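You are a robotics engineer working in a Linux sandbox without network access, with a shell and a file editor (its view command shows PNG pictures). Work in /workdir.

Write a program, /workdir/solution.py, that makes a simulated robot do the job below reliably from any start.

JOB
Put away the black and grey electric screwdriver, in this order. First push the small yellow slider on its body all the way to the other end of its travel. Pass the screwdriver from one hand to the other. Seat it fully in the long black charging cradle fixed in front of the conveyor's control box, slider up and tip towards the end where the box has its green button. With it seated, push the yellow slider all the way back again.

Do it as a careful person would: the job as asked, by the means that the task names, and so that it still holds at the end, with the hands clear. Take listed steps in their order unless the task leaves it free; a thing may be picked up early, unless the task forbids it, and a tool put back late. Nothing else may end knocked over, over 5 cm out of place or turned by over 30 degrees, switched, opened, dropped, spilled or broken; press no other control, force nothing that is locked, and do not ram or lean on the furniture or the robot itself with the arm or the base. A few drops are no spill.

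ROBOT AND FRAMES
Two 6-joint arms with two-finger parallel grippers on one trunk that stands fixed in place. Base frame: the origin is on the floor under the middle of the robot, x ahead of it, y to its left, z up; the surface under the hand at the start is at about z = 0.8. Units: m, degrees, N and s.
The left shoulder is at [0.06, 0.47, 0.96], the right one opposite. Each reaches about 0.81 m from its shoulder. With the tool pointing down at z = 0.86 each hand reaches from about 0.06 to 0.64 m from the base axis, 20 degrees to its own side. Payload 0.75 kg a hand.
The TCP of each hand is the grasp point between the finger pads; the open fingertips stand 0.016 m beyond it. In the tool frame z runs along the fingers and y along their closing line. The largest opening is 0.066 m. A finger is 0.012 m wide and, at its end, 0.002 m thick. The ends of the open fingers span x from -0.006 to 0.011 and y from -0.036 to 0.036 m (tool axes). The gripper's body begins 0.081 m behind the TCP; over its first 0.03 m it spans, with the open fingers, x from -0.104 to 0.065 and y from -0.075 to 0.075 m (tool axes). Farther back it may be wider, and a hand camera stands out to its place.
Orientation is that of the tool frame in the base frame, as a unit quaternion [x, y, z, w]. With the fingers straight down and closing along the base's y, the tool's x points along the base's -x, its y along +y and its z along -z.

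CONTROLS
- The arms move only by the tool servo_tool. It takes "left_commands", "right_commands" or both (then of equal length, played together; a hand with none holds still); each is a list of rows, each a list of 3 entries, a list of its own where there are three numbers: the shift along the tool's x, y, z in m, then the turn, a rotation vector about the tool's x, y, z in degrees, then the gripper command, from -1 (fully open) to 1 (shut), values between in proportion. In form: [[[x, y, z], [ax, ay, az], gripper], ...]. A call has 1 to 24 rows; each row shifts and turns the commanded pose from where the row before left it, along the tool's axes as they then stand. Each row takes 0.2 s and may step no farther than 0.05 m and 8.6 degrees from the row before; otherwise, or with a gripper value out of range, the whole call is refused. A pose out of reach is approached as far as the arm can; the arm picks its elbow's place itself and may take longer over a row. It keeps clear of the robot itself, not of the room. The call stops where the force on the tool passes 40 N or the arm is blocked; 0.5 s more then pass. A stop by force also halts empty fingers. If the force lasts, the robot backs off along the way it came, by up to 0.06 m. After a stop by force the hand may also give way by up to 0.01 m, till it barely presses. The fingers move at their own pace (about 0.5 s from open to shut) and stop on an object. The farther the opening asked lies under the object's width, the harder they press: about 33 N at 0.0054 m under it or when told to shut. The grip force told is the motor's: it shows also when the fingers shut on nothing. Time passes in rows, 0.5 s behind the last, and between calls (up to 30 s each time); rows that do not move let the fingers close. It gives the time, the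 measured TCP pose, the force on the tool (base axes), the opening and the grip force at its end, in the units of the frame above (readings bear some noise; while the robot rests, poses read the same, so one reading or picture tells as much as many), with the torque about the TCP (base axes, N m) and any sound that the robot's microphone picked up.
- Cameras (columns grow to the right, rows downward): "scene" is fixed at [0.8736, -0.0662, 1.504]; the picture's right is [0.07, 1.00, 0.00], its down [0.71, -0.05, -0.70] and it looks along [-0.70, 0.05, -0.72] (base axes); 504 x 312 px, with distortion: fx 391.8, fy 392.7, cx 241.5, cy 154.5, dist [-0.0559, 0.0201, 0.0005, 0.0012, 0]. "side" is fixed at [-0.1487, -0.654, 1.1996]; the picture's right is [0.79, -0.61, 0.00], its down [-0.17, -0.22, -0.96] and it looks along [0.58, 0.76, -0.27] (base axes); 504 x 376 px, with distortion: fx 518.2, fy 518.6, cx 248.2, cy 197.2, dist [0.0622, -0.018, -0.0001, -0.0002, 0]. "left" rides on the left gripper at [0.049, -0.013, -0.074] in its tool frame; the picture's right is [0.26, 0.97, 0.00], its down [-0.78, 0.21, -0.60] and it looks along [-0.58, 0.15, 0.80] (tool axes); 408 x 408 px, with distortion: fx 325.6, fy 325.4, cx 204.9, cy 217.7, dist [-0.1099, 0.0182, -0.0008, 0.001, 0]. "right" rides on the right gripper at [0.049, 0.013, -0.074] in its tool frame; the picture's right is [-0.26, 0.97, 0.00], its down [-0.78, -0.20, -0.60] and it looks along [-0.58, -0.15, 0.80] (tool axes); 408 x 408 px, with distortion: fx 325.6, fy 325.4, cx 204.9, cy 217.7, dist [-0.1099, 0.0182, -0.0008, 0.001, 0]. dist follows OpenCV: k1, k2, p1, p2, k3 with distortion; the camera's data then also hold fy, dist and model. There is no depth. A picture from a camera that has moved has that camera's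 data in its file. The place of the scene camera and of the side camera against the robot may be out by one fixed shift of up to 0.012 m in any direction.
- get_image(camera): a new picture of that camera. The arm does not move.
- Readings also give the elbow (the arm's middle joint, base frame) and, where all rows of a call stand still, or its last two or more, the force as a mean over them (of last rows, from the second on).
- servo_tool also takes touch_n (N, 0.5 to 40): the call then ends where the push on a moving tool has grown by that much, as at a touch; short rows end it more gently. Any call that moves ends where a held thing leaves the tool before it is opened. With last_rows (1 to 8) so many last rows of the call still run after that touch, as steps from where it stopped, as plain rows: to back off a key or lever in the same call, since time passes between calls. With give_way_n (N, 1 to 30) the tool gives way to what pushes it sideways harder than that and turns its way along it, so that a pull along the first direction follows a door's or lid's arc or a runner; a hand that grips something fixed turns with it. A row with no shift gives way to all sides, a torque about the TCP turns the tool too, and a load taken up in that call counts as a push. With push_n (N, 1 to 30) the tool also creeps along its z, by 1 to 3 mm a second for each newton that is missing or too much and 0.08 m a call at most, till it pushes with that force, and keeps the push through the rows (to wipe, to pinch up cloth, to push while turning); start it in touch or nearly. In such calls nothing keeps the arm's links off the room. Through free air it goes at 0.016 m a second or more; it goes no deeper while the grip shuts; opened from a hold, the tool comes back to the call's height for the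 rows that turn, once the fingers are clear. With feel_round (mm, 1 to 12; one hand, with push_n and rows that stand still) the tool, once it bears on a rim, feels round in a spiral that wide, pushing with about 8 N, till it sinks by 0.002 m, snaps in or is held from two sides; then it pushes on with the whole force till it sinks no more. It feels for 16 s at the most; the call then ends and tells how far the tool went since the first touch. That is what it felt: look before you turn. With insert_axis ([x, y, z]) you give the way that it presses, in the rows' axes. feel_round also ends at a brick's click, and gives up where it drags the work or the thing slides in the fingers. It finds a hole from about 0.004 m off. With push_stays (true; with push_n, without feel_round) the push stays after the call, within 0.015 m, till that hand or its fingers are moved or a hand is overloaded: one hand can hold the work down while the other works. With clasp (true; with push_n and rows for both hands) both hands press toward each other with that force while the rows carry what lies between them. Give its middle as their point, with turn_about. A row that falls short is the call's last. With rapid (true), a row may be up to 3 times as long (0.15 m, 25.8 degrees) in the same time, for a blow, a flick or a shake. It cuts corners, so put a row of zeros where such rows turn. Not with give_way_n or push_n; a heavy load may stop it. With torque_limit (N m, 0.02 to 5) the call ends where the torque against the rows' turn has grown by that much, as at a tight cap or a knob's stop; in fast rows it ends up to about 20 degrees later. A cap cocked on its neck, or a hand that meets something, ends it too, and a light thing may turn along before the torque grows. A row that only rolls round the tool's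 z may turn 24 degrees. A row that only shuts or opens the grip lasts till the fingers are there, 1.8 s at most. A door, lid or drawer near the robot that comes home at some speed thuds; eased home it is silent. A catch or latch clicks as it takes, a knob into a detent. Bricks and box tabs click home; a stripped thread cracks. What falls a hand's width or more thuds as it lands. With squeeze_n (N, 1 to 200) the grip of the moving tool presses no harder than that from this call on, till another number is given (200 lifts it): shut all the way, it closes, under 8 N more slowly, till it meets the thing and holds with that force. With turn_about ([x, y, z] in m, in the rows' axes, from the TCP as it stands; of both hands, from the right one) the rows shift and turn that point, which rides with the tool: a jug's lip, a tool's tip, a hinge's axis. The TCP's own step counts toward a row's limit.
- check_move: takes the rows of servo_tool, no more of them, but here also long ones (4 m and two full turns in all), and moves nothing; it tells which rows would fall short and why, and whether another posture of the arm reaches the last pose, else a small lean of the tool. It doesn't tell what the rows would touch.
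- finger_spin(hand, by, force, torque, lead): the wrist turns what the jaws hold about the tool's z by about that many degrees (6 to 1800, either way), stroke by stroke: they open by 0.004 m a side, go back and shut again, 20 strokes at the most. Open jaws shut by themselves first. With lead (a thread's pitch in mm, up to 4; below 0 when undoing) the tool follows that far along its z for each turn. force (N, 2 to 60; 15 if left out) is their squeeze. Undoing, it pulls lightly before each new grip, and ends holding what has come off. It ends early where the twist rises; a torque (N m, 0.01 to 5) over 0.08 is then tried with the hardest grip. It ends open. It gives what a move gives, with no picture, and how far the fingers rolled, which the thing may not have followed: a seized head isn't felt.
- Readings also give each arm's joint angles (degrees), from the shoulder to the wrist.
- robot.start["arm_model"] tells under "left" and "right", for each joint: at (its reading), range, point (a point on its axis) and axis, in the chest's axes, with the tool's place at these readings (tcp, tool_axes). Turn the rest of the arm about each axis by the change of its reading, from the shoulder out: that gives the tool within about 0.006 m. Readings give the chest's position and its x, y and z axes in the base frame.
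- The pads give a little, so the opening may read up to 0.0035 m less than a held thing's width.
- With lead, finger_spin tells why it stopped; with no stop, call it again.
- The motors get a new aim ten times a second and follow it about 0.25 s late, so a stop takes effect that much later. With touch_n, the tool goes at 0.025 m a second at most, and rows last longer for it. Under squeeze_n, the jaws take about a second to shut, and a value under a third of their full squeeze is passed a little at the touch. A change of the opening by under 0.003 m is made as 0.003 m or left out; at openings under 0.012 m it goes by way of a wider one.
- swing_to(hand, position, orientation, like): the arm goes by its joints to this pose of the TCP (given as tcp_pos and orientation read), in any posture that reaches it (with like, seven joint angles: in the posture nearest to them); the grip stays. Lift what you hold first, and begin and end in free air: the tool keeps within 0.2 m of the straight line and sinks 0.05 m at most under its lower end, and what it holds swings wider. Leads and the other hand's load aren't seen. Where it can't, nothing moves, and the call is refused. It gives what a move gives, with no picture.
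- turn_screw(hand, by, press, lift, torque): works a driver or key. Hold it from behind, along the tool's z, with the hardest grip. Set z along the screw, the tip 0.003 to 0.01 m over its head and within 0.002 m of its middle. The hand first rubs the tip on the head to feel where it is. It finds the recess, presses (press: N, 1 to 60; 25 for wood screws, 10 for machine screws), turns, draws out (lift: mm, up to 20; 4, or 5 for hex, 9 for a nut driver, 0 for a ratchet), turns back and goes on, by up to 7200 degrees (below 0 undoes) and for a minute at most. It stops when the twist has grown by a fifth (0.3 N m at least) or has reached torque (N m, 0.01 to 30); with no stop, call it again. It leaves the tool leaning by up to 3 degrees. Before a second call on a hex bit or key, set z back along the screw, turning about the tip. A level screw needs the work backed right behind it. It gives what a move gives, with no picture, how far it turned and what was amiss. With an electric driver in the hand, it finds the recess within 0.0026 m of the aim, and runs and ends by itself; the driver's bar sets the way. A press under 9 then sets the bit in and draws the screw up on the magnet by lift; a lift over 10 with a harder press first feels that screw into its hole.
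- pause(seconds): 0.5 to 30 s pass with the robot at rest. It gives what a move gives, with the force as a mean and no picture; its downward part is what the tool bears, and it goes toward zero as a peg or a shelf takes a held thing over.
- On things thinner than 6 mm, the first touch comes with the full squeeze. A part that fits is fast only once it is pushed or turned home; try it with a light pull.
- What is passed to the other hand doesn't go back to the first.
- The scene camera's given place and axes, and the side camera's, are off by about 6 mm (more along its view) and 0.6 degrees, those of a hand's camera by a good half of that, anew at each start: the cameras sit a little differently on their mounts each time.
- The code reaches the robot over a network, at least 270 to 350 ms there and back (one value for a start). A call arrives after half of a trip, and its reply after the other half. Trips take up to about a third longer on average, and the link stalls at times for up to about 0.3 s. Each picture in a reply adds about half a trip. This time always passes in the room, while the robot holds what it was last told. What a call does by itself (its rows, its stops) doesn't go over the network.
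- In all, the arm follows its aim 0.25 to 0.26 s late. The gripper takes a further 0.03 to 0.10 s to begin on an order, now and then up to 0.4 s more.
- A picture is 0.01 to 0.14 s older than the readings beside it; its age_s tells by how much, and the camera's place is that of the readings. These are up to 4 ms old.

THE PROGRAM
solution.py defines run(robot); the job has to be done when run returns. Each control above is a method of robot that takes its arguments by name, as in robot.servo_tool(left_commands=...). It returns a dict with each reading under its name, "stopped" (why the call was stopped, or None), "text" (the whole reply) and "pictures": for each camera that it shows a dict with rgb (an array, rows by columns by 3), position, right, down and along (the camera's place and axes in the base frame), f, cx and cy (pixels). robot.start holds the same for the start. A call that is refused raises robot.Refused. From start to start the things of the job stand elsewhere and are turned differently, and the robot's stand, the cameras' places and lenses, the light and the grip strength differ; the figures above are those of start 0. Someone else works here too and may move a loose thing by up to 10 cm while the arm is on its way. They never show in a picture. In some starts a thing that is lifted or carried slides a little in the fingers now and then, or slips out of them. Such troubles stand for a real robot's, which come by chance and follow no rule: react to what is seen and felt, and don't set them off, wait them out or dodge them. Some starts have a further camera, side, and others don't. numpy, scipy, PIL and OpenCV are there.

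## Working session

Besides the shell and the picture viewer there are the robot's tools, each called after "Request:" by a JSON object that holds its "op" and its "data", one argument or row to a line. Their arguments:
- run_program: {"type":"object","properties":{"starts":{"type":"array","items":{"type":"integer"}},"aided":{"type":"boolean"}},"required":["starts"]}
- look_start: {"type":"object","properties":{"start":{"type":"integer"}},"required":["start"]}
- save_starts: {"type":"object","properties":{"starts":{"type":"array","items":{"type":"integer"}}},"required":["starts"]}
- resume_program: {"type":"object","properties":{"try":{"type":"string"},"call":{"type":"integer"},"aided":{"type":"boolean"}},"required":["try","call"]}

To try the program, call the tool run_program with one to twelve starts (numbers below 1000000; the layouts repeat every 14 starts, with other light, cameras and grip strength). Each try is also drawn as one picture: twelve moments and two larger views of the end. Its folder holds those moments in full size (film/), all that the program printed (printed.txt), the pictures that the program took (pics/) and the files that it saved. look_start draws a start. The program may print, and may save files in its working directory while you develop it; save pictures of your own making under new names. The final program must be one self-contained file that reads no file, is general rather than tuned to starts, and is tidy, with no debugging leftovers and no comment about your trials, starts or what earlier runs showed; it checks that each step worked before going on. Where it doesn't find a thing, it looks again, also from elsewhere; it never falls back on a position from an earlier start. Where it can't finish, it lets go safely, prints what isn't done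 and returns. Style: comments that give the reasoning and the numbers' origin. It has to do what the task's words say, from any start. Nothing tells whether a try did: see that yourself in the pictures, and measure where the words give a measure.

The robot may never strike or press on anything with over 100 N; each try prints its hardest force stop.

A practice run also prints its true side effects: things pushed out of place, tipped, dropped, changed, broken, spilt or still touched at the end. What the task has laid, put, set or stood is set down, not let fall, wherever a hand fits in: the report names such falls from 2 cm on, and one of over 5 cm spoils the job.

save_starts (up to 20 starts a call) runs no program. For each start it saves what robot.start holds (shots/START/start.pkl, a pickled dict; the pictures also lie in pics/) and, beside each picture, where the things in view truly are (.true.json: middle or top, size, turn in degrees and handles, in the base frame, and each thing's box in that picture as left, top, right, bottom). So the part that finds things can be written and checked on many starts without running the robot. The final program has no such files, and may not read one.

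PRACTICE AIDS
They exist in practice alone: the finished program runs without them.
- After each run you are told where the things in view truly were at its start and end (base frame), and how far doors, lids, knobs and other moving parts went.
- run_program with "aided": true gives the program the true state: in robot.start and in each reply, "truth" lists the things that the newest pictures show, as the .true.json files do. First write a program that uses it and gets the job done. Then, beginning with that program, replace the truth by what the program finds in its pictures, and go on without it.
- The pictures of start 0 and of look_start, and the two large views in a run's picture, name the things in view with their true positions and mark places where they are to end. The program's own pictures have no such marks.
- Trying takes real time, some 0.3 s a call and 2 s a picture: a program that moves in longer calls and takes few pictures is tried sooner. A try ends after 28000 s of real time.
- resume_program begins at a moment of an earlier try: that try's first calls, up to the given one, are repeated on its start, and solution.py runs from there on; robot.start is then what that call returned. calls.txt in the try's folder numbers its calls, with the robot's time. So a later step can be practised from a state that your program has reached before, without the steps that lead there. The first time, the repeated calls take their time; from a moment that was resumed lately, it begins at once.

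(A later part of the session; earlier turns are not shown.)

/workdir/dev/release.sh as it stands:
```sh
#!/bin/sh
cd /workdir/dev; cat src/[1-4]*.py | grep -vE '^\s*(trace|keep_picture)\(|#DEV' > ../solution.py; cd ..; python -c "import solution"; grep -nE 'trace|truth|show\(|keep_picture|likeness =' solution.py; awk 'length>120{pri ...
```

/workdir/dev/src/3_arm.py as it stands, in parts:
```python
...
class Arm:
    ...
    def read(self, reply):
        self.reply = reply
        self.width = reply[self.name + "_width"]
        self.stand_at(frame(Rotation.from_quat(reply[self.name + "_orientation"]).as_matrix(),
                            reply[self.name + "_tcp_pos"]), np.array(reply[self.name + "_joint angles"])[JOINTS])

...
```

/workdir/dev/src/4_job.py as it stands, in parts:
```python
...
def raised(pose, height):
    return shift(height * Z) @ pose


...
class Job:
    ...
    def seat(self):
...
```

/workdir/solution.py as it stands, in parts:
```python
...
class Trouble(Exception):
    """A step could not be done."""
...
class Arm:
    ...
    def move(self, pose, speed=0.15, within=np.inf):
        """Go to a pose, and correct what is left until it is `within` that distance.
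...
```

```bash
sed -n 330,700p /workdir/solution.py
```

```text
    return np.array(points), np.array(tangents)


def fit_mount(picture, mount, width):
    """Fit the tool's pose before its own camera to the dark fingers.

    The camera's told place is off by about 3 mm, more than the cradle forgives. Shifts of up to three
    times that are tried for the best contrast along the fingers' edges, and the best one is refined.
    """
    points, tangents = finger_edges(width)
    tool = inv(mount)
    normal = unit(picture.project(at(tool, points + 1e-4 * tangents)) - picture.project(at(tool, points)))
    normal = normal[:, ::-1] * [1, -1]
    across = np.arange(-0.009, 0.0091, 0.00075)
    shifts = box(across, across, [-0.008, -0.004, 0, 0.004, 0.008])
    uv = picture.project(at(tool, points) + shifts[:, None])
    level = np.log(picture.layers[..., GREY] + 0.05)
    score = np.minimum(sample(level, uv + 3 * normal) - sample(level, uv - 3 * normal), 0.6).sum(1)
    return Fit(picture, shift(shifts[score.argmax()]) @ tool, [0.004] * 3 + [0.006] * 3,
               lambda pose, reach: [find_edges(picture, pose, points, tangents, [(GREY, 0.5)], reach)], (8, 4, 3))


# ---------------------------------------------------------------- the screwdriver

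SOLE = [-0.0114, 0.0114]        # the flat strip on which it lies
HANDLE = np.vstack([rings((REAR, 0.0173), (-0.0865, RADIUS), (SEAM, RADIUS)), box([-0.08, SEAM], SOLE, [-RADIUS])])
BARREL = np.vstack([rings((SEAM, 0.0188), (0.0545, 0.0188), (SHOULDER, 0.0172)), box([SEAM, 0.052], SOLE, [-RADIUS])])
SLIDER = box([-SLIDER_HALF, SLIDER_HALF], [-SLIDER_HALF, SLIDER_HALF], [0.0186, SLIDER_TOP])


def driver_likeness(picture, centres, axes):
    """Scores of up to 1 for poses before the camera: a black handle, then a grey housing, and neither around them."""
    def look(layer, stations, sides):
        middle = centres[:, None] + axes[:, None] * np.array(stations)[:, None]
        across = unit(np.cross(axes[:, None], middle))
        facing = np.cross(axes[:, None], across)
        uv = picture.project(np.concatenate(
            [middle + side * across + facing * np.sqrt(max(RADIUS ** 2 - side ** 2, 0)) for side in sides], 1))
        return np.where(picture.shows(uv), sample(picture.layers[..., layer], uv), 0.5).mean(1)

    grip, barrel = [-0.085, -0.065, -0.045, -0.025, -0.012, -0.002], [0.012, 0.02, 0.046, 0.058]
    nose, rear, behind = [0.074, 0.082], [-0.09, -0.086], [-0.094, -0.098]
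    within, beside = [-0.014, 0, 0.014], [-0.025, 0.025]
    return (2 * look(DARK, grip, within) + 3 * look(HOUSING, barrel, within) - look(DARK, grip + barrel, beside)
            - look(HOUSING, barrel, beside) - look(HOUSING, nose, within) - 0.5 * look(DARK, nose, [0])
            + 0.5 * (look(DARK, rear, within) - look(DARK, behind, within) - 0.5)) / 5


def spot_driver(picture):
    """The score and rough pose of the likeliest screwdriver on the table.

    Every heading is tried about each housing-coloured patch of 2 to 80 cm2 within the arms' reach.
    """
    best = (0.0, None)
    to_camera = inv(picture.pose)
    mask = cv2.morphologyEx(((picture.layers[..., HOUSING] > 0.5) & (picture.free > 0)).astype(np.uint8),
                            cv2.MORPH_CLOSE, np.ones((5, 5)))
    yaw, along, across = box(np.radians(np.arange(0, 360, 5)), np.arange(0.015, 0.056, 0.008), [-0.006, 0, 0.006]).T
    axes = np.column_stack([np.cos(yaw), np.sin(yaw), 0 * yaw]) @ to_camera[:3, :3].T
    for uv, area in blobs(mask, 12):
        seed = picture.on_level(uv, TABLE + RADIUS)
        seen = at(to_camera, seed)
        size = area * (seen[2] / picture.focal[0]) ** 2
        if not (0.12 < seed[0] < 0.72 and abs(seed[1]) < 0.62 and 2e-4 < size < 8e-3):
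            continue
        for deeper in (0, -0.02, 0.02):
            centres = (seen + deeper * unit(seen) - axes * along[:, None]
                       + np.cross(to_camera[:3, 2], axes) * across[:, None])
            score = driver_likeness(picture, centres, axes)
            k = score.argmax()
            if score[k] > best[0]:
                best = (score[k], shift(at(picture.pose, centres[k])) @ turn(Z, np.degrees(yaw[k])))
    return best


def match_driver(picture, pose, reach, rough):
    """Match the outlines of handle and housing, and the housing's two rims.

    `rough` goes by the colour masks, which are less exact than brightness but have fewer false edges.
    """
    points, tangents = outline(HANDLE, pose)
    keep = (points[:, 0] < SEAM - 0.002) & (sample(picture.murky, picture.project(at(pose, points))) < 0.5)
    groups = [find_edges(picture, pose, points[keep], tangents[keep],
                         [(DARK, -0.2)] if rough else [(GREY, 0.5)], reach)]
    points, tangents = outline(BARREL, pose)
    label = (np.abs(points[:, 0] - 0.0305) < 0.0185) & (points[:, 1] > 0.016)      # white, so it leaves no outline
    keep = (points[:, 0] > SEAM + 0.002) & (points[:, 0] < SHOULDER - 0.002) & ~label
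    groups.append(find_edges(picture, pose, points[keep], tangents[keep],
                             [(HOUSING, -0.2)] if rough else [(GREY, 0.5), (WARM, 1)], reach))
    eye = inv(pose)[:3, 3]
    for station, radius, cues in ((SEAM, RADIUS, [(HOUSING, 0.2)] if rough else [(BLUE, 0.7)]),
                                  (SHOULDER, 0.0172, [(HOUSING, -0.2)] if rough else [(WARM, 1)])):
        points = rings((station, radius))
        outward = unit(points * [0, 1, 1])
        keep = (outward * unit(eye - points)).sum(1) > 0.2
        groups.append(find_edges(picture, pose, points[keep], np.cross(X, outward[keep]), cues, reach))
    return groups


def fit_slider(picture, pose):
    """The slider's place along the body and its roll about it, from the yellow patch on the housing.

    The place is None unless the patch has the slider's size; a partly hidden one still gives a rough roll.
    """
    yellow = picture.layers[..., WARM] * (picture.rgb[..., 1] > 0.5 * picture.rgb[..., 0])     # warm, but not red
    near = picture.cover([at(pose, rings((0.02, 0.027), (0.045, 0.027)))], 1) > 0
    peak = (yellow * near).max()
    if peak < 0.35:     # the table's own warmth is about 0.1
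        return None, 0
    uv, area = max(blobs(near & (yellow > 0.4 * peak), 1), key=lambda blob: blob[1])

    def shape(x):
        corners = picture.project(at(pose @ nudge([x[0], 0, 0, x[1], 0, 0]), SLIDER))
        moments = cv2.moments(cv2.convexHull(corners.astype(np.float32)))
        size = max(moments["m00"], 1e-6)
        return np.array([moments["m10"], moments["m01"]]) / size - uv, size

    eye = inv(pose)[:3, 3]
    facing = np.arctan2(-eye[1], eye[2])
    x = np.array([SLIDER_FRONT - TRAVEL / 2, facing])
    for _ in range(10):
        miss = shape(x)[0]
        slope = np.column_stack([(shape(x + step)[0] - miss) / norm(step) for step in np.diag([3e-4, 0.015])])
        x -= np.clip(np.linalg.lstsq(slope, miss, rcond=None)[0], [-0.005, -0.3], [0.005, 0.3])
        x[1] = np.clip(x[1], facing - 1.4, facing + 1.4)    # it stays on the side that the camera sees
    miss, expected = shape(x)
    whole = norm(miss) < 1.5 and 0.7 < area / expected < 1.35 and SLIDER_REAR - 0.005 < x[0] < SLIDER_FRONT + 0.005
    return x[0] if whole else None, wrap(np.degrees(x[1]))


def fit_driver(picture, guess):
    """Fit the screwdriver within about 15 mm and 9 degrees of a guess; the Fit also tells `slider` and `sure`."""
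    def refine(start, rough_over=6):
        return Fit(picture, start, (0.015, 0.015, 0.015, 0.001, 0.08, 0.1),     # an outline hardly tells the roll
                   lambda pose, reach: match_driver(picture, pose, reach, reach > rough_over), (16, 12, 8, 5, 3, 3))

    def best(*fits):
        return max(fits, key=lambda fit: fit.count * fit.support)

    way = unit(at(guess, 0.02 * X))
    across = unit(np.cross(guess[:3, 0], way))
    along, aside, swung = box(np.arange(-0.016, 0.0161, 0.004), np.arange(-0.015, 0.0151, 0.003),
                              np.arange(-0.15, 0.151, 0.05)).T
    axes = unit(guess[:3, 0] + swung[:, None] * across)
    centres = guess[:3, 3] + along[:, None] * guess[:3, 0] + aside[:, None] * across
    k = (driver_likeness(picture, centres, axes) - np.hypot(along, aside) - 0.1 * np.abs(swung)).argmax()
    likely = frame(cv2.Rodrigues(np.cross(guess[:3, 0], axes[k]))[0] @ guess[:3, :3], centres[k])
    fit = best(refine(guess), refine(likely), refine(shift(-0.012 * way) @ likely))
    fit = best(fit, refine(fit.pose, np.inf))       # the colour masks may take a deep shadow for the handle
    slider, roll = fit_slider(picture, fit.pose)
    if abs(roll) > 30:      # it lies on its side, so its sole widens the outline
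        fit = best(refine(fit.pose @ turn(X, roll), np.inf), refine(likely @ turn(X, roll)))
        slider, roll = fit_slider(picture, fit.pose)
    fit.slider, fit.pose = slider, fit.pose @ turn(X, roll if slider else 0)
    fit.sure = fit.count > 35 and fit.support > (0.4 if slider else 0.6)    # a slider in its place is evidence, too
    return fit


# ---------------------------------------------------------------- the cradle

# As triangulated from hand-camera pictures. Its frame lies on the plate, under the middle of the
# seated screwdriver, with x towards the end with the green button.
PLATE_ENDS, PLATE_SIDE, PLATE_HEIGHT = np.array([-0.1244, 0.0744]), 0.0297, 0.012
PLATE = np.vstack([box(PLATE_ENDS, [-PLATE_SIDE, PLATE_SIDE], [-0.0099, -0.0017]),
                   box([-0.1226, 0.0726], [-0.0279, 0.0279], [-PLATE_HEIGHT, 0])])      # its edges are chamfered
POSTS = [box([x - 0.008, x + 0.008], [0.0205 * side, 0.029 * side], [0, 0.02])
         for x in (-0.0745, 0.035) for side in (-1, 1)]
END_WALL = box([-0.108, -0.102], [-0.021, 0.021], [0, 0.026])
SCREWS = box([-0.1161, 0.0658], [-0.0217, 0.0217], [0.001])
CONTACTS = box([-0.0649], [-0.007, 0.007], [0.0004])
BUTTON_HEIGHT = 0.067


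def cradle_likeness(picture, centres, axes, up):
    """Scores of up to 1 for poses before the camera: a dark plate with lighter ground at its sides and ends."""
    sideways = np.cross(up, axes)

    def dark(points):
        uv = picture.project(centres[:, None] + axes[:, None] * points[:, :1] + sideways[:, None] * points[:, 1:2]
                             + up * points[:, 2:])
        return np.where(picture.shows(uv), sample(ramp(picture.layers[..., GREY], 0.55, 0.4), uv), 0.5).mean(1)

    inner, outer = PLATE_ENDS + [0.005, -0.005], PLATE_ENDS - [0.01, -0.01]
    length = np.linspace(*inner, 10)
    return (0.7 * (dark(box(length, [-0.024, 0, 0.024], [0])) - dark(box(length, [-0.039, 0.039], [-0.006])))
            + 0.3 * (dark(box(inner, [-0.01, 0.01], [0])) - dark(box(outer, [-0.02, 0, 0.02], [-0.006]))))


def spot_cradle(picture):
    """The score and rough pose of the likeliest cradle.

    The control box shows as a green and a red button, about 2 cm wide and 47 mm apart. The cradle
    is sought on the robot's side of them, heading from red to green as the screwdriver's tip must.
    """
    r, g, b = cv2.split(picture.rgb)
    to_camera = inv(picture.pose)

    def buttons(mask):
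        places = []
        for uv, area in blobs(cv2.morphologyEx(mask.astype(np.uint8), cv2.MORPH_OPEN, np.ones((3, 3))), 15):
            place = picture.on_level(uv, TABLE + BUTTON_HEIGHT)
            if 1.5e-4 < area * (at(to_camera, place)[2] / picture.focal[0]) ** 2 < 1e-3:
                places.append(place)
        return places

    best = (0.0, None)
    along, out, swung = box(np.arange(-0.04, 0.041, 0.004), np.arange(0.047, 0.1, 0.004),
                            np.radians(np.arange(-8, 8.1, 2))).T
    for green, red in product(buttons((g > 1.6 * r) & (g > 1.3 * b) & (g > 0.35)),
                              buttons((r > 1.8 * g) & (r > 1.8 * b) & (r > 0.45))):
        if not 0.035 < norm(green - red) < 0.06:
            continue
        way = unit(green - red)
        front = np.cross(Z, way) * np.sign(np.cross(Z, way) @ -green)
        centres = green - (BUTTON_HEIGHT - PLATE_HEIGHT) * Z + along[:, None] * way + out[:, None] * front
        axes = unit(way + swung[:, None] * front)
        score = cradle_likeness(picture, at(to_camera, centres), axes @ to_camera[:3, :3].T, to_camera[:3, 2])
        k = score.argmax()
        if score[k] > best[0]:
            best = (score[k], shift(centres[k]) @ turn(Z, heading(axes[k])))
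    return best


def dot_group(points, found, shown):
    """Matched dots in the form of matched edges: each counts as three edge points in either direction."""
    return (np.repeat(np.reshape(points, (-1, 3)), 6, 0), np.repeat(np.reshape(found, (-1, 2)), 6, 0),
            np.tile(np.eye(2), (3 * len(points), 1)), 6 * shown)


def find_screws(picture, pose, reach):
    """Match the plate's four screw heads: each is the brightest small spot within `reach` pixels."""
    used, found = [], []
    uvs = picture.project(at(pose, SCREWS))
    shown = picture.shows(uvs)
    for point, uv in zip(SCREWS[shown], uvs[shown]):
        sigma = max(0.8, 0.0015 * picture.focal[0] / at(pose, point)[2])
        half = int(reach + 4 * sigma + 2)
        patch = cv2.getRectSubPix(picture.layers[..., GREY].copy(), (2 * half + 1,) * 2, tuple(map(float, uv)))
        disc = cv2.getStructuringElement(cv2.MORPH_ELLIPSE, (2 * int(2.5 * sigma + 1) + 1,) * 2)
        patch = cv2.GaussianBlur(cv2.morphologyEx(patch, cv2.MORPH_TOPHAT, disc), (0, 0), sigma)
        inner = patch[half - reach:half + reach + 1, half - reach:half + reach + 1]
        row, col = np.array(np.unravel_index(inner.argmax(), inner.shape)) + half - reach
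        near = patch[row - 1:row + 2, col - 1:col + 2]
        if near[1, 1] > 0.06 and near[1, 1] == near.max():
            fine = [0.5 * (a - c) / min(a - 2 * b + c, -1e-9) for a, b, c in (near[1], near[:, 1])]
            used.append(point)
            found.append(uv + [col - half, row - half] + fine)
    return dot_group(used, found, shown.sum())


def match_cradle(picture, pose, reach):
    """Match the plate's outline where the posts do not stand before it and, once that is close, its screws."""
    free = picture.free
    picture.free = free & (1 - picture.cover([at(pose, solid) for solid in POSTS + [END_WALL]], 3))
    points, tangents = outline(PLATE, pose, 0.02)
    # The rounded corners are left out, and so is the label in the middle of the side that faces the robot.
    straight = ((np.abs(points[:, 1]) < PLATE_SIDE - 0.006)
                | ((np.abs(points[:, :1] - PLATE_ENDS).min(1) > 0.006)
                   & ((points[:, 1] < 0) | (np.abs(points[:, 0] + 0.02) > 0.025))))
    groups = [find_edges(picture, pose, points[straight], tangents[straight], [(GREY, 0.5)], reach)]
    if reach < 10:
        groups.append(find_screws(picture, pose, reach))
    picture.free = free
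    return groups


def fit_cradle(picture, guess):
    """Fit the empty cradle within about 30 mm and 9 degrees of a guess, or give None.

    Other dark things and shadows lie close by, so the fit is tied to the two gold charging contacts.
    """
    span = np.arange(-0.032, 0.0321, 0.004)
    along, aside, swung = box(span, span, np.radians(np.arange(-9, 9.1, 3))).T
    centres = np.vstack([at(guess, np.column_stack([along, aside, 0 * along + up])) for up in (-0.012, 0, 0.012)])
    axes = np.tile(unit(guess[:3, 0] + swung[:, None] * guess[:3, 1]), (3, 1))
    k = cradle_likeness(picture, centres, axes, guess[:3, 2]).argmax()
    guess = frame(np.column_stack([axes[k], np.cross(guess[:3, 2], axes[k]), guess[:3, 2]]), centres[k])
    on_plate = picture.cover([at(guess, PLATE)], 0) & picture.free
    gold = [uv for uv, _ in blobs(on_plate & (picture.layers[..., WARM] > 0.2), 12)]
    expected = picture.project(at(guess, CONTACTS))
    gap = expected[1] - expected[0]
    pairs = [(a, b) for a in gold for b in gold if norm(b - a - gap) < 0.35 * norm(gap)]
    if not pairs:
        return None
    pair = min(pairs, key=lambda pair: norm(pair - expected).sum())
    contacts = at(guess, CONTACTS.mean(0))
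    guess = shift(norm(contacts) * picture.ray(np.mean(pair, 0)) - contacts) @ guess
    fit = Fit(picture, guess, (0.015, 0.015, 0.015, 0.06, 0.06, 0.08),
              lambda pose, reach: match_cradle(picture, pose, reach) + [dot_group(CONTACTS, pair, 2)],
              (18, 14, 9, 6, 4, 3, 3))
    fit.sure = fit.support > 0.55 and norm(picture.project(at(fit.pose, CONTACTS)) - pair).max() < 3
    return fit


# ---------------------------------------------------------------- the arms

JOINTS = [0, 1, 3, 4, 5, 6]     # of the seven angles read, the third stands for no real joint


def trail(joints, way):
    """Degrees by which each joint trails its aim while it moves the given way.

    Measured on the arms as aim less reading. It is the gears' friction, which at the
    shoulder grows with the arm's weight on it, that is with the sine of its angle.
    """
    out = np.sin(np.radians(joints[1]))
    return np.where(way > 0, [0.12, 0.62, 0.2 + 0.4 * out, 0.12, 0.2, 0.15],
                    [-0.12, -1.0 - 1.5 * out, -0.55 + 0.4 * out, -0.12, -0.3, -0.15])


def within_friction(joints, lead):
    """As much of an aim's lead as friction alone can hold back."""
    return np.clip(lead, trail(joints, -1), trail(joints, 1))


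class Arm:
    """One arm, its gripper and its camera."""

    def __init__(self, robot, name):
        self.robot, self.name = robot, name
        start = robot.start
        model = start["arm_model"][name]
        chest = frame(square(start["chest axes"]), start["chest position"])
        self.zero = np.array(model["at"])[JOINTS]
        self.limits = np.array(model["range"])[JOINTS].T
        self.points = at(chest, model["point"])[JOINTS]
        self.axes = unit(np.array(model["axis"])[JOINTS] @ chest[:3, :3].T)
        self.tool_at_zero = chest @ frame(square(model["tool_axes"]), model["tcp"])
        self.shoulder = self.points[0]
        self.side = np.sign(self.shoulder[1])
        self.lead = np.zeros(6)     # how far each joint's aim now lies ahead of the joint
        self.tilt = np.eye(3)       # turns the attitude that the motors tell into the true one
        self.grip = -1.0
        self.load = None            # the screwdriver's pose in the tool frame while it is held
        self.other = None
        self.read(start)
        picture = Picture(start["pictures"][name])
        self.gain = picture.gain
        self.mount = self.told_mount = inv(self.told) @ picture.pose
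        self.mount_support = 0.0

    def read(self, reply):
        self.reply = reply
        self.width = reply[self.name + "_width"]
        self.stand_at(frame(Rotation.from_quat(reply[self.name + "_orientation"]).as_matrix(),
                            reply[self.name + "_tcp_pos"]), np.array(reply[self.name + "_joint angles"])[JOINTS])

    def stand_at(self, told, near):
        """Note the pose that the motors tell. It gives finer angles than those read, which are rounded."""
        self.told, self.joints = told, self.solve(told, near)

    @property
    def pose(self):
        return frame(self.tilt @ self.told[:3, :3], self.told[:3, 3])

    def as_told(self, pose):
        return frame(self.tilt.T @ pose[:3, :3], pose[:3, 3])

    @property
    def holding(self):
        """The 38 mm body reads up to 3.5 mm less in the pads, and less again off its widest line."""
        return self.grip > 0.9 and 0.026 < self.width < 0.046

    @property
    def softness(self):
        """How much lower the aim must lie for each newton of pressure. The shoulder yields by 1/300 rad per N m."""
        return norm((self.told[:3, 3] - self.shoulder)[:2]) ** 2 / 300

    def level_by(self, seen):
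        """Learn the tool's true tilt from a thing that lies level, and give that thing's corrected pose.
```

```bash
sed -n 700,1030p /workdir/solution.py
```

```text
        The readings are off by up to 6 degrees; a larger roll is the thing's own, and then only its axis counts.
        """
        relative = inv(self.pose) @ seen
        up = (seen if abs(roll_of(seen)) < 7 else upright(seen))[:3, 2]
        self.tilt = cv2.Rodrigues(np.cross(up, Z))[0] @ self.tilt
        return self.pose @ relative

    def forward(self, joints):
        """The tool's pose at these joint angles, and its Jacobian."""
        rotation, place = np.eye(3), np.zeros(3)
        axes, points = [], []
        for axis, point, angle in zip(self.axes, self.points, np.radians(joints - self.zero)):
            axes.append(rotation @ axis)
            points.append(rotation @ point + place)
            rotation = rotation @ cv2.Rodrigues(axis * angle)[0]
            place = points[-1] - rotation @ point
        tool = frame(rotation, place) @ self.tool_at_zero
        return tool, np.hstack([np.cross(axes, tool[:3, 3] - np.array(points)), axes]).T

    def solve(self, goal, joints):
        """Joint angles for a told pose, by damped Newton steps from the given ones."""
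        for _ in range(30):
            tool, slope = self.forward(joints)
            miss = np.r_[goal[:3, 3] - tool[:3, 3], cv2.Rodrigues(goal[:3, :3] @ tool[:3, :3].T)[0].ravel()]
            if norm(miss) < 2e-5:
                break
            step = np.linalg.solve(slope.T @ slope + 1e-4 * np.eye(6), slope.T @ miss)
            joints = joints + np.degrees(step) / max(1, 2 * np.abs(step).max())
        return joints

    def slack(self, joints):
        """Degrees to spare before a joint's end, a straight elbow or a straight wrist."""
        return min((joints - self.limits[0]).min() - 3, (self.limits[1] - joints).min() - 3,
                   joints[2] - 34, joints[4] - 4)

    def posture(self, pose):
        """Joint angles for a pose with the elbow up and the wrist bent down, or None."""
        goal = self.as_told(pose)
        seed = np.array([-self.side * heading(at(goal, -WRIST * Z) - self.shoulder), 20, 75, 0, 75, 0])
        seed[5] = heading(self.forward(seed)[0][:3, :3].T @ goal[:3, 0]) * -self.side
        joints = wrap(self.solve(goal, seed))
        reached = norm(six_of(inv(goal) @ self.forward(joints)[0])) < 1e-3
        return joints if reached and self.slack(joints) > 0 else None

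    def reaches(self, poses, spare):
        postures = (self.posture(pose) for pose in poses)
        return all(joints is not None and self.slack(joints) > spare for joints in postures)

    def straight_way(self, joints, pose, parts, load):
        """Joint angles at these parts of the straight way to a pose, and the least slack on it.

        A load's swing about the vertical is kept apart from the rest of the turn, so that it stays level.
        """
        start, goal = self.forward(joints)[0], self.as_told(pose)
        swing = 0 if load is None else wrap(heading(goal @ load[:, 0]) - heading(start @ load[:, 0]))
        rest = six_of(inv(turn(Z, swing) @ start) @ goal)
        path = [joints]
        for part in parts:
            turned = turn(Z, part * swing) @ start @ nudge(part * rest)
            path.append(self.solve(frame(turned[:3, :3], (start + part * (goal - start))[:3, 3]), path[-1]))
        return np.array(path), min(map(self.slack, path))

    def carries(self, start, goal, load):
        """Whether the hand gets from one pose to the other on the straight way."""
        return (self.reaches([start, goal], 0)
                and self.straight_way(self.posture(start), goal, np.linspace(0.1, 1, 10), load)[1] > 0)

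    def plan(self, pose, speed):
        """Joint angles row by row on the way to a pose, speeding up and slowing down.

        A row lasts 0.2 s and turns by 6 degrees at most, which leaves room for the aim's lead within the 8.6 allowed.
        """
        end = self.posture(pose)
        if end is None:
            raise Trouble(f"the {self.name} arm does not reach {np.round(pose[:3, 3], 3)}")
        way = six_of(inv(self.told) @ self.as_told(pose))
        angle = max(np.degrees(norm(way[3:])), np.abs(end - self.joints).max())
        count = int(np.ceil(1.3 * max(norm(way[:3]) / (0.2 * speed), angle / min(6, 60 * speed), 1.5)))
        pace = np.minimum(np.minimum(np.arange(count), np.arange(count)[::-1]) + 0.5, 0.23 * count)
        parts = np.cumsum(pace) / pace.sum()
        path, slack = self.straight_way(self.joints, pose, parts, self.load)
        if slack > -10 and np.abs(path[-1] - end).max() < 1:
            return path
        if self.load is not None and self.holding:
            raise Trouble(f"the {self.name} hand cannot keep the screwdriver level on its way")
        # The shortest turn runs into a joint's end, so the joints choose the attitudes on the way.
        path = [self.joints]
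        for part in parts:
            joints = self.joints + part * (end - self.joints)
            straight = self.solve(frame(self.forward(joints)[0][:3, :3], at(self.told, part * way[:3])), joints)
            path.append(straight if self.slack(straight) > -10 else joints)

    def send(self, rows):
        for first in range(0, len(rows), 24):
            try:
                reply = self.robot.servo_tool(**{self.name + "_commands": rows[first:first + 24]})
            except self.robot.Refused as refusal:
                raise Trouble(f"a move of the {self.name} arm was refused: {refusal}") from refusal
            self.read(reply)
            self.other.read(reply)
            if reply["stopped"]:
                self.lead[:] = 0    # a stop puts the aim back on the measured pose
                raise Trouble(reply["stopped"])

    def play(self, path):
        """Follow a path with each joint's aim ahead of it by that joint's friction; give the last aim."""
        lead = self.lead
        last, mark, rows = self.forward(path[0] + lead)[0], path[0], []
        for index, joints in enumerate(path[1:], 1):
            ahead = path[min(index + 3, len(path) - 1)] - mark
            moving = np.abs(ahead) > 0.06
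            lead = np.where(moving, trail(joints, ahead), within_friction(joints, lead))
            mark = np.where(moving, joints, mark)
            tool = self.forward(joints + lead)[0]
            step = six_of(inv(last) @ tool)
            rows.append([step[:3].tolist(), np.degrees(step[3:]).tolist(), self.grip])
            last = tool
        self.send(rows + [[[0, 0, 0], [0, 0, 0], self.grip]] * 3)     # the soft arm needs 0.6 s to settle
        aim = path[-1] + lead
        stuck = np.abs(self.joints - path[0]) < 0.08
        self.lead = np.where(stuck, within_friction(self.joints, aim - self.joints), lead)
        return aim

    def move(self, pose, speed=0.15, within=np.inf):
        """Go to a pose, and correct what is left until it is `within` that distance.

        A correction that does not move the hand only presses it on something, so it is the last.
        """
        self.play(self.plan(pose, speed))
        for _ in range(4):
            before = self.pose
            if norm((pose - before)[:3, 3]) < within:
                break
            self.play(self.plan(pose, 0.03))
            if norm((self.pose - before)[:3, 3]) < 0.3 * norm((pose - before)[:3, 3]):
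                break

    def touch(self, pose):
        """Go towards a pose just beyond a surface. The next move takes back the aim that is left pressing on it."""
        self.lead = self.play(self.plan(pose, 0.03)) - self.joints

    def set_fingers(self, width):
        self.grip, self.load = float(1 - 2 * width / OPEN), None
        self.send([[[0, 0, 0], [0, 0, 0], self.grip]] * 2)

    def look(self):
        """A picture from the hand's camera, with the fingers masked and the camera's true place."""
        picture = Picture(self.robot.get_image(camera=self.name)["pictures"][self.name], self.gain)
        self.stand_at(picture.pose @ inv(self.told_mount), self.joints)
        if self.mount_support < 0.97 and self.width > OPEN - 0.001:
            fit = fit_mount(picture, self.mount, OPEN)
            if fit.support > max(self.mount_support, 0.5):
                self.mount, self.mount_support = inv(fit.pose), fit.support
        picture.pose = self.pose @ self.mount
        picture.free = 1 - picture.cover([at(inv(self.mount), solid) for solid in finger_solids(self.width)], 4)
        return picture


# ---------------------------------------------------------------- the job

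MIDDLE = np.array([0.36, 0.0, TABLE + RADIUS])  # free table, where both arms work with a bent elbow
LIFT = 0.027        # carrying height: enough for the arm's sag, while a slip is only a short fall
NARROW = 0.05       # an opening that frees the 38 mm body yet misses the box, 46 mm from the cradle's axis
ATTEMPTS = 20       # each slip, or thing moved at the last moment, costs one


def attitude(station, height, lean=0, roll=0, spin=0, point=FINGERTIP * X):
    """A tool pose in the screwdriver's frame that puts a `point` of the tool `height` over the axis.

    Without angles the fingers point down and close across the body. The hand leans towards
    the tip, rolls about the body's axis and spins about its own fingers.
    """
    return (shift(station * X) @ turn(X, roll) @ shift(height * Z) @ turn(Y, lean) @ turn(X, 180) @ turn(Z, spin)
            @ shift(-point))


# The body pivots in the pads unless it is held within about 30 mm of its middle. So the two grips lie
# only 46 mm apart, and the hands lean apart by 28 degrees each, which leaves 20 mm between their cameras.

def giving_grip(roll=0):
    """The left hand's grip. It is higher when rolled, to keep the lower fingertip off the table."""
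    return attitude(0.019, 0.004 + 0.0002 * abs(roll), 28, roll)


def seating_grip(roll=-12):
    """The right hand's grip: between the cradle's two pairs of posts, and rolled away from the box."""
    return attitude(-0.027, 0.006, -28, roll)


def housing_view():
    """Like the seating grip, but above and ahead: over the black cradle only the grey housing can be measured."""
    return attitude(0.003, 0.06, -33, -12)


def raised(pose, height):
    return shift(height * Z) @ pose


def apart(pose, other):
    """The distance between two poses, with a turn counted as the sweep of the body's ends, 0.1 m out."""
    return norm(six_of(inv(pose) @ other) * [1, 1, 1, 0.1, 0.1, 0.1])


class Job:
    """What is known of the things, and which steps are done."""

    def __init__(self, robot):
        self.robot = robot
        self.left, self.right = Arm(robot, "left"), Arm(robot, "right")
        self.left.other, self.right.other = self.right, self.left
        self.cradle = None          # its pose, as the right arm measured it
        self.cradle_tilt = None     # that hand's tilt as it was learnt there
        self.driver = None          # the screwdriver's pose when last seen
        self.slider = None          # the slider's place along the body in that picture, if it showed
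        self.home = None            # the end of its travel where the slider stood at first
        self.pushed = self.passed = self.seated = self.returning = self.returned = False

    # ------------------------------------------------------------ getting about

    def rise(self, arm):
        """Go up to where the fingertips pass over the box's buttons (68 mm high).

        Near full reach the hand has to come inward, too, but not before it is clear of the screwdriver.
        """
        inward = unit((arm.shoulder - arm.pose[:3, 3]) * [1, 1, 0])
        top = raised(arm.pose, TABLE + 0.11 - arm.pose[2, 3])
        if top[2, 3] - arm.pose[2, 3] < 0.02:
            return
        for spare, back in product((6, 0), (0, 0.02, 0.04, 0.06)):
            if arm.reaches([shift(back * inward) @ top], spare):
                if back and arm.reaches([raised(arm.pose, 0.03)], 0):
                    arm.move(raised(arm.pose, 0.03), 0.06)
                arm.move(shift(back * inward) @ top, 0.1)
                return

    def go_over(self, arm, pose):
        if apart(arm.pose, pose) > 0.08:
            self.rise(arm)
        arm.move(pose)

    def park(self, arm):
        """Wait on the arm's own side, out of the other's way and of the cameras' view."""
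        pose = shift([0.3, 0.36 * arm.side, 1.0]) @ turn(Y, 180)
        if norm((pose - arm.pose)[:3, 3]) > 0.03:
            self.rise(arm)
            arm.move(pose, 0.2)

    # ------------------------------------------------------------ looking

    def peer_at(self, arm, place):
        """A picture of a place on the table, which the hand's slanting camera has in view from 0.17 m up."""
        self.rise(arm)
        inward = shift([place[0], place[1], TABLE]) @ turn(Z, heading(arm.shoulder - place))
        for back in np.arange(0.03, 0.3, 0.03):
            pose = inward @ attitude(back, 0.17)
            if arm.reaches([pose], 5):
                arm.move(pose, 0.2)
                break
        return arm.look()

    def search(self, arm, spot, confirm, what):
        """Follow up what any camera suggests, the likeliest first; then scan the table with the hand."""
        self.park(arm.other)
        fixed = [name for name in ("scene", "side") if name in self.robot.start["pictures"]]
        pictures = [Picture(self.robot.get_image(camera=name)["pictures"][name]) for name in fixed]
        hints = sorted(map(spot, pictures + [arm.look(), arm.other.look()]), key=lambda hint: -hint[0])
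        places = [pose[:3, 3] for score, pose in hints if score > 0.35]
        for place in places + list(box([0.5, 0.33], np.array([0.35, 0.15, -0.05, -0.2]) * arm.side, [TABLE])):
            score, pose = spot(self.peer_at(arm, place))
            if score > 0.3 and confirm(pose):
                return
        raise Trouble(f"the {what} was not found")

    def find_driver(self, arm):
        if self.driver is None:
            self.search(arm, spot_driver, lambda pose: self.see(arm, pose), "screwdriver")

    def see_cradle(self, guess):
        """Measure the cradle from the posture in which it will be filled, so that the arm's errors cancel."""
        arm = self.right
        for height in (0.1, 0.06):
            views = (guess @ attitude(-0.027, RADIUS + height, -28, roll) for roll in (-12, -18, -24, -30))
            view = next((view for view in views if arm.reaches([view], 12)), None)
            if view is None:
                return False
            arm.move(view)
            picture = arm.look()
            fit = fit_cradle(picture, inv(picture.pose) @ guess)
            if fit is None or not fit.sure:
                return False
            guess = arm.level_by(picture.pose @ fit.pose)
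        self.cradle = shift(guess[:3, 3]) @ turn(Z, heading(guess[:3, 0]))
        self.cradle_tilt = arm.tilt
        return True

    def see(self, arm, guess=None, lying=True):
        """Measure the screwdriver and its slider with this hand's camera. False if it isn't there."""
        picture = arm.look()
        to_camera = inv(picture.pose)
        picture.murky = picture.cover([at(to_camera @ self.cradle, solid) for solid in POSTS + [PLATE, END_WALL]], 8)
        fit = fit_driver(picture, to_camera @ (self.driver if guess is None else guess))
        if lying and not fit.sure:
            score, guess = spot_driver(picture)
            if score > 0.3:
                fit = fit_driver(picture, to_camera @ guess)
        if fit.sure:
            self.driver, self.slider = picture.pose @ fit.pose, fit.slider
            if lying and self.slider and not self.by_cradle() and abs(slope_of(self.driver)) < 7:
                self.driver = arm.level_by(self.driver)
        return fit.sure

    def keep_in_sight(self, arm, lying=True):
        """Measure it again from nearer by. Two views agree within 15 mm unless it has been moved."""
        before = self.driver
        if not self.see(arm, lying=lying) or norm(at(self.driver, 0.03 * X) - at(before, 0.03 * X)) > 0.015:
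            raise Trouble("the screwdriver is no longer where it was")

    def hover(self, arm, options):
        """Bring the hand over the screwdriver, following it if it is moved meanwhile.

        `options` yields ways of going about a step, each with the poses that it needs; the first
        of these is the one to look from. The first way that the arm can do with ease is returned.
        """
        self.park(arm.other)
        for _ in range(6):
            self.find_driver(arm)
            before = self.driver
            choice = next(((option, poses[0]) for spare in (12, 3) for option, poses in options()
                           if arm.reaches(poses, spare)), None)
```

```bash
sed -n 1030,1348p /workdir/solution.py
```

```text
                           if arm.reaches(poses, spare)), None)
            if choice is None:
                raise Awkward(f"the {arm.name} hand cannot get at the screwdriver")
            option, view = choice
            self.go_over(arm, view)
            if not self.see(arm):
                self.driver = None
            elif apart(upright(before), upright(self.driver)) < 0.02:
                return option
        raise Trouble("the screwdriver could not be kept in sight")

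    def by_cradle(self):
        """Whether any of the body is over the cradle's plate or against it."""
        body = at(inv(self.cradle) @ self.driver, np.linspace(REAR, NOSE, 8)[:, None] * X)
        return ((np.abs(body[:, 0] - PLATE_ENDS.mean()) < 0.12) & (np.abs(body[:, 1]) < PLATE_SIDE + RADIUS)).any()

    def seat_pose(self):
        return raised(self.cradle, RADIUS)

    def check_seat(self):
        """Look into the cradle much as it was measured, so that the arm's errors cancel; failing that, from the side.

        Resting on the end wall or on a post, the body is at least 10 mm out of place. Against the black
        plate the housing looks slimmer than it is, and so about 4 mm lower.
        """
        arm, self.seated = self.right, False
        arm.tilt = self.cradle_tilt
        seat = self.seat_pose()
        self.go_over(arm, seat @ housing_view())
        if not self.see(arm, seat) or self.slider is None:
            self.driver = seat
            self.face_slider(arm, self.home)
        off = inv(seat) @ self.driver
        miss = np.abs(at(off, SLIDER_FRONT * X) - [SLIDER_FRONT, 0, -0.004]).max()
        self.seated = miss < 0.007 and abs(heading(off[:, 0])) < 6 and abs(slope_of(off)) < 6 and abs(roll_of(off)) < 10
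        if not self.seated:
            raise Trouble("the screwdriver does not lie in its seat")

    # ------------------------------------------------------------ the slider

    def slider_end(self):
        """The end of its travel at which the slider was last seen; it is measured to about 1 mm."""
        ends = [end for end in (SLIDER_FRONT, SLIDER_REAR) if self.slider and abs(self.slider - end) < 0.003]
        return ends[0] if ends else None

    def poke(self, end, option, travel, height):
        """The tool's pose for pushing the slider towards `end` with the tips of the shut fingers.

        `travel` counts from the slider's middle at its other end, and `height` from its top to the
        lower corner of the 9.4 mm wide fingertips.
        """
        lean, roll, spin = option
        way = np.sign(end - other_end(end))
        top = at(self.driver, [other_end(end) + way * travel, 0, SLIDER_TOP])
        height += 0.0047 * abs(np.sin(np.radians(roll)))
        return (raised(frame(upright(self.driver)[:3, :3], top), height)
                @ attitude(0, 0, -way * lean, roll, spin, FINGERTIP))

    def face_slider(self, arm, end):
        """Hover ready for a push towards `end`. Rolling the hand towards its shoulder adds reach."""
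        def options():
            inward = np.sign(at(inv(upright(self.driver)), arm.shoulder)[1])
            for leans in ((20, 30, 5), (-10, -20)):
                for roll, lean in product((0, 8, 16, 24, -16), leans):
                    option = lean, -inward * roll, -inward * 90
                    yield option, [self.poke(end, option, -0.012, 0.055), self.poke(end, option, TRAVEL, 0)]

        option = self.hover(arm, options)
        if self.slider is None and abs(roll_of(self.driver)) < 30:      # unseen, so it faces away from the camera
            eye = (inv(self.driver) @ arm.pose @ arm.mount)[:3, 3]
            self.driver = self.driver @ turn(X, np.degrees(np.arctan2(eye[1], -eye[2])))
        if abs(roll_of(self.driver)) > 15:
            raise Awkward("the slider does not face up")
        return option

    def push_slider(self, arm, end):
        """Push the slider until a picture shows it at `end`; after a miss, harder and from another spot."""
        for start, force in ((-0.003, 5), (-0.001, 8), (-0.005, 8), (0.001, 10), (-0.009, 5)):
            fingers = partial(self.poke, end, self.face_slider(arm, end))
            if self.slider_end() == end:
                return
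            arm.move(fingers(-0.012, 0.018), 0.08)
            self.keep_in_sight(arm)
            arm.set_fingers(0)
            arm.move(fingers(start, 0.01), 0.04, within=0.002)
            arm.touch(fingers(start, -0.002))
            self.stroke(arm, fingers, start + TRAVEL + 0.008, force)
            arm.set_fingers(OPEN)
            if self.see(arm) and self.slider_end() == end:
                return
        raise Trouble("the slider did not go over")

    @staticmethod
    def stroke(arm, fingers, limit, force):
        """Slide the slider as a thumb does, 3 mm at a time, until it clicks over; then lift the fingers.

        It resists about as much as the whole screwdriver does on the table. Pressing on it from above, a
        little harder at each of the first steps, holds the screwdriver still and gives the fingertips grip.
        """
        origin = at(fingers(0, 0), FINGERTIP)
        way = at(fingers(1, 0), FINGERTIP) - origin
        for more in (force, 2, 2, 2) + (0,) * 8:
            travel, height = np.array([way, Z]) @ (at(arm.pose, FINGERTIP) - origin)
            if "click" in arm.reply["text"] or travel > limit:
                break
            arm.move(fingers(travel + 0.003, height - more * arm.softness), 0.02)
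        arm.move(fingers(travel, 0.025), 0.05, within=0.008)

    # ------------------------------------------------------------ holding

    def pick(self, arm, grips, goal=None):
        """Take the lying screwdriver in the first of these grips that the arm can do, and carry to the `goal`."""
        def over(grip, height):
            return raised(upright(self.driver) @ grip, height)

        def options():
            for grip in grips:
                if goal is not None and not arm.carries(over(grip, LIFT), raised(goal @ grip, LIFT), inv(grip)):
                    continue
                if self.by_cradle() and arm is self.right:
                    yield grip, [over(housing_view(), 0), over(grip, 0.035), over(grip, 0)]
                yield grip, [over(grip, 0.06), over(grip, 0)]

        grip = self.hover(arm, options)
        if self.by_cradle():
            arm.set_fingers(NARROW)
            arm.move(over(grip, 0.035), 0.08, within=0.003)
        else:
            arm.move(over(grip, 0.035), 0.08)
            self.keep_in_sight(arm)
        arm.move(over(grip, 0), 0.05, within=0.0025)
        self.take_hold(arm)

    def take_hold(self, arm):
        arm.set_fingers(0)
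        if not arm.holding:
            raise Trouble(f"the {arm.name} hand did not get hold of the screwdriver")
        if not self.by_cradle():
            self.see(arm, lying=False)      # closing has drawn it to the middle of the fingers
        arm.load = inv(arm.pose) @ self.driver

    def lift(self, arm):
        """Raise the held screwdriver straight up to its carrying height."""
        self.driver = arm.pose @ arm.load
        floor = self.cradle[2, 3] if self.by_cradle() else TABLE
        missing = floor + RADIUS + LIFT - self.driver[2, 3]
        if missing > 0.015:     # less than that is the error of a height, and means that it is up already
            arm.move(raised(arm.pose, max(missing, LIFT)), 0.05, within=0.006)

    def carry(self, arm, goal):
        self.lift(arm)
        arm.move(goal @ inv(arm.load), 0.08, within=0.004)
        self.check_hold(arm)

    def check_hold(self, arm):
        """See how the screwdriver now sits in the hand. The grips allow for a slide of 12 mm or 7 degrees."""
        if not arm.holding:
            raise Trouble(f"the screwdriver slipped out of the {arm.name} hand")
        if not self.see(arm, arm.pose @ arm.load, lying=False) or apart(arm.pose @ arm.load, self.driver) > 0.012:
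            raise Trouble(f"the screwdriver does not sit as it did in the {arm.name} hand")
        arm.load = inv(arm.pose) @ self.driver

    def meeting(self):
        """Where the hands meet. The screwdriver already heads like the cradle there."""
        return shift(MIDDLE) @ turn(Z, heading(self.cradle[:, 0]))

    def hand_over(self):
        left, right = self.left, self.right
        self.carry(left, raised(self.meeting(), LIFT))
        # From above, the right hand's camera would meet the left one's. So it comes down over the
        # handle's rear end and slides along the handle to its grip.
        right.move(raised(self.driver @ shift(-0.085 * X) @ seating_grip(), 0.07))
        right.move(raised(self.driver @ shift(-0.055 * X) @ seating_grip(), 0.04), 0.08)
        self.see(right, lying=False)
        right.move(self.driver @ shift(-0.045 * X) @ seating_grip(), 0.06, within=0.004)
        self.keep_in_sight(right, lying=False)
        right.move(self.driver @ seating_grip(), 0.05, within=0.0025)
        self.keep_in_sight(right, lying=False)
        if not left.holding:
            raise Trouble("the screwdriver slipped out of the left hand")
        self.take_hold(right)
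        try:
            left.set_fingers(OPEN)
        finally:
            self.passed = right.holding
        self.withdraw(left)
        self.park(left)
        self.check_hold(right)

    def seat(self):
        arm = self.right
        arm.tilt = self.cradle_tilt
        seat = self.seat_pose()
        # The black handle cannot be measured over the black plate, so the last check is made beside it.
        self.carry(arm, seat @ shift([0, 0.08, 0.033]))
        arm.move(raised(seat, 0.038) @ inv(arm.load), 0.06, within=0.0025)      # 18 mm over the posts
        arm.move(raised(seat, -0.003) @ inv(arm.load), 0.03)
        arm.set_fingers(NARROW)
        arm.move(raised(arm.pose, 0.06), 0.05)
        arm.set_fingers(OPEN)
        self.returning = False

    # ------------------------------------------------------------ putting things right

    def withdraw(self, arm):
        """Take a hand away from the screwdriver and from the other hand, and open it."""
        if 0.004 < arm.width < NARROW - 0.003:      # fingers shut on nothing stay shut until they are clear
            arm.set_fingers(NARROW)
        if norm((arm.pose - arm.other.pose)[:3, 3]) < 0.12:
            away = -0.07 * arm.pose[:3, 2] if arm is self.left else 0.008 * Z - 0.08 * self.cradle[:3, 0]
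            arm.move(shift(away) @ arm.pose, 0.07)
        self.rise(arm)
        if arm.width < OPEN - 0.003:
            arm.set_fingers(OPEN)

    def set_down(self, arm, unroll=0):
        """Lay the held screwdriver in the middle, heading as nearly like the cradle as the arm allows."""
        self.park(arm.other)
        roll = roll_of(arm.pose @ arm.load) - unroll
        poses = [self.meeting() @ turn(Z, swing) @ turn(X, roll) @ inv(arm.load)
                 for swing in sorted(range(-180, 180, 30), key=abs)]
        self.lift(arm)
        pose = next((pose for pose in poses
                     if arm.reaches([pose], 5) and arm.carries(arm.pose, raised(pose, LIFT), arm.load)), poses[0])
        arm.move(raised(pose, LIFT), 0.08, within=0.006)
        arm.move(raised(pose, -0.003), 0.03)
        self.withdraw(arm)

    def let_go(self):
        """From any state, end with the screwdriver lying and both hands open and up."""
        carrier = next((arm for arm in (self.left, self.right) if arm.holding and arm.load is not None), None)
        for arm in (self.right, self.left):
            if arm is not carrier:
                self.withdraw(arm)
        if carrier:
            self.set_down(carrier)
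        self.driver = None

    def lay_out(self):
        """Fetch the screwdriver to the middle, and roll it towards slider up.

        A hand rolled by more than 20 degrees meets the table, so one grip unrolls it by 40 at most.
        """
        self.seated = False
        half = np.clip(roll_of(self.driver) / 2, -20, 20)
        grips = [attitude(-0.005, 0.008, lean, half + roll, spin)
                 for roll in (0, -20, 20) if abs(half + roll) < 25
                 for lean in (0, 20, -20, 40, -40) for spin in (0, 180)]
        goals = self.meeting() @ turn(X, -2 * half), None
        for arm, goal in product([self.right] if self.passed else [self.left, self.right], goals):
            try:
                self.pick(arm, grips, goal)
            except Awkward:
                continue
            self.set_down(arm, 2 * half)
            return
        raise Trouble("the screwdriver lies out of reach")

    # ------------------------------------------------------------ the steps in their order

    def work(self):
        """Do the steps that are still open, from wherever the screwdriver lies.

        Only the right arm reaches the cradle, so the left one begins. After the pass it stays away.
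        """
        left, right = self.left, self.right
        if self.cradle is None:
            self.search(right, spot_cradle, self.see_cradle, "cradle")
        if self.home is None:
            self.face_slider(left, SLIDER_REAR)
            self.home = min((SLIDER_FRONT, SLIDER_REAR), key=lambda end: abs(self.slider - end))
        if not self.passed:
            self.push_slider(left, other_end(self.home))
            self.pushed = True
            self.pick(left, [giving_grip(roll) for roll in (0, 8, -8, 16, -16)], self.meeting())
            self.hand_over()
            self.seat()
        elif not self.seated:
            self.face_slider(right, self.home)
            self.pick(right, [seating_grip(roll) for roll in (-12, -18)], self.seat_pose())
            self.seat()
        self.check_seat()
        if self.slider_end() == self.home and not self.returning:       # a jolt has thrown it back early
            self.push_slider(right, other_end(self.home))
        self.returning = True
        self.push_slider(right, self.home)
        self.check_seat()
        self.returned = self.slider_end() == self.home

    def report(self):
        steps = {"push the slider over": self.pushed, "pass the screwdriver to the other hand": self.passed,
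                 "seat it in the cradle": self.seated, "push the slider back": self.returned}
        left_open = [step for step, done in steps.items() if not done]
        print("Not done: " + "; ".join(left_open) if left_open else "Done.")


def run(robot):
    job = Job(robot)
    for _ in range(ATTEMPTS):
        try:
            job.let_go()
            try:
                job.work()
            except Awkward as trouble:
                print(f"Laying the screwdriver out anew: {trouble}")
                job.lay_out()
        except Trouble as trouble:
            print(f"Starting over from where things are: {trouble}")
        if job.returned:
            break
    for _ in range(3):      # a slip on the way cuts this short, too
        try:
            job.let_go()
            job.park(job.right)
            job.park(job.left)
            break
        except Trouble as trouble:
            print(f"While clearing the hands: {trouble}")
    job.report()
```

```bash
cd /workdir/dev && python - <<'E'
p='src/4_job.py'
s=open(p).read()
i=s.index("    def seat(self):")
print(s[i:i+1100])
E
```

```text
    def seat(self):
        arm = self.right
        arm.tilt = self.cradle_tilt
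        seat = self.seat_pose()
        # The black handle cannot be measured over the black plate, so the last check is made beside it.
        self.carry(arm, seat @ shift([0, 0.08, 0.033]))
        arm.move(raised(seat, 0.038) @ inv(arm.load), 0.06, within=0.0025)      # 18 mm over the posts
        arm.move(raised(seat, -0.003) @ inv(arm.load), 0.03)
        trace("lowered", show(inv(seat) @ arm.pose @ arm.load), truth(arm.reply))
        arm.set_fingers(NARROW)
        arm.move(raised(arm.pose, 0.06), 0.05)
        arm.set_fingers(OPEN)
        self.returning = False

    # ------------------------------------------------------------ putting things right

    def withdraw(self, arm):
        """Take a hand away from the screwdriver and from the other hand, and open it."""
        if 0.004 < arm.width < NARROW - 0.003:      # fingers shut on nothing stay shut until they are clear
            arm.set_fingers(NARROW)
        if norm((arm.pose - arm.other.pose)[:3, 3]) < 0.12:
            away = -0.07 *
```

```bash
cd /workdir/dev && python - <<'E'
p='src/4_job.py'
s=open(p).read()
s=s.replace("""      # 18 mm over the posts
        arm.move(raised(seat, -0.003)""","""      # 18 mm over the posts
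        if not arm.holding:
            raise Trouble("the screwdriver slipped out of the right hand")
        arm.move(raised(seat, -0.003)""")
open(p,'w').write(s)
E
./release.sh; grep -n "slipped out" /workdir/solution.py
```

```text
 1350  8345 65907 solution.py
1187:            raise Trouble(f"the screwdriver slipped out of the {arm.name} hand")
1209:            raise Trouble("the screwdriver slipped out of the left hand")
1227:            raise Trouble("the screwdriver slipped out of the right hand")
```

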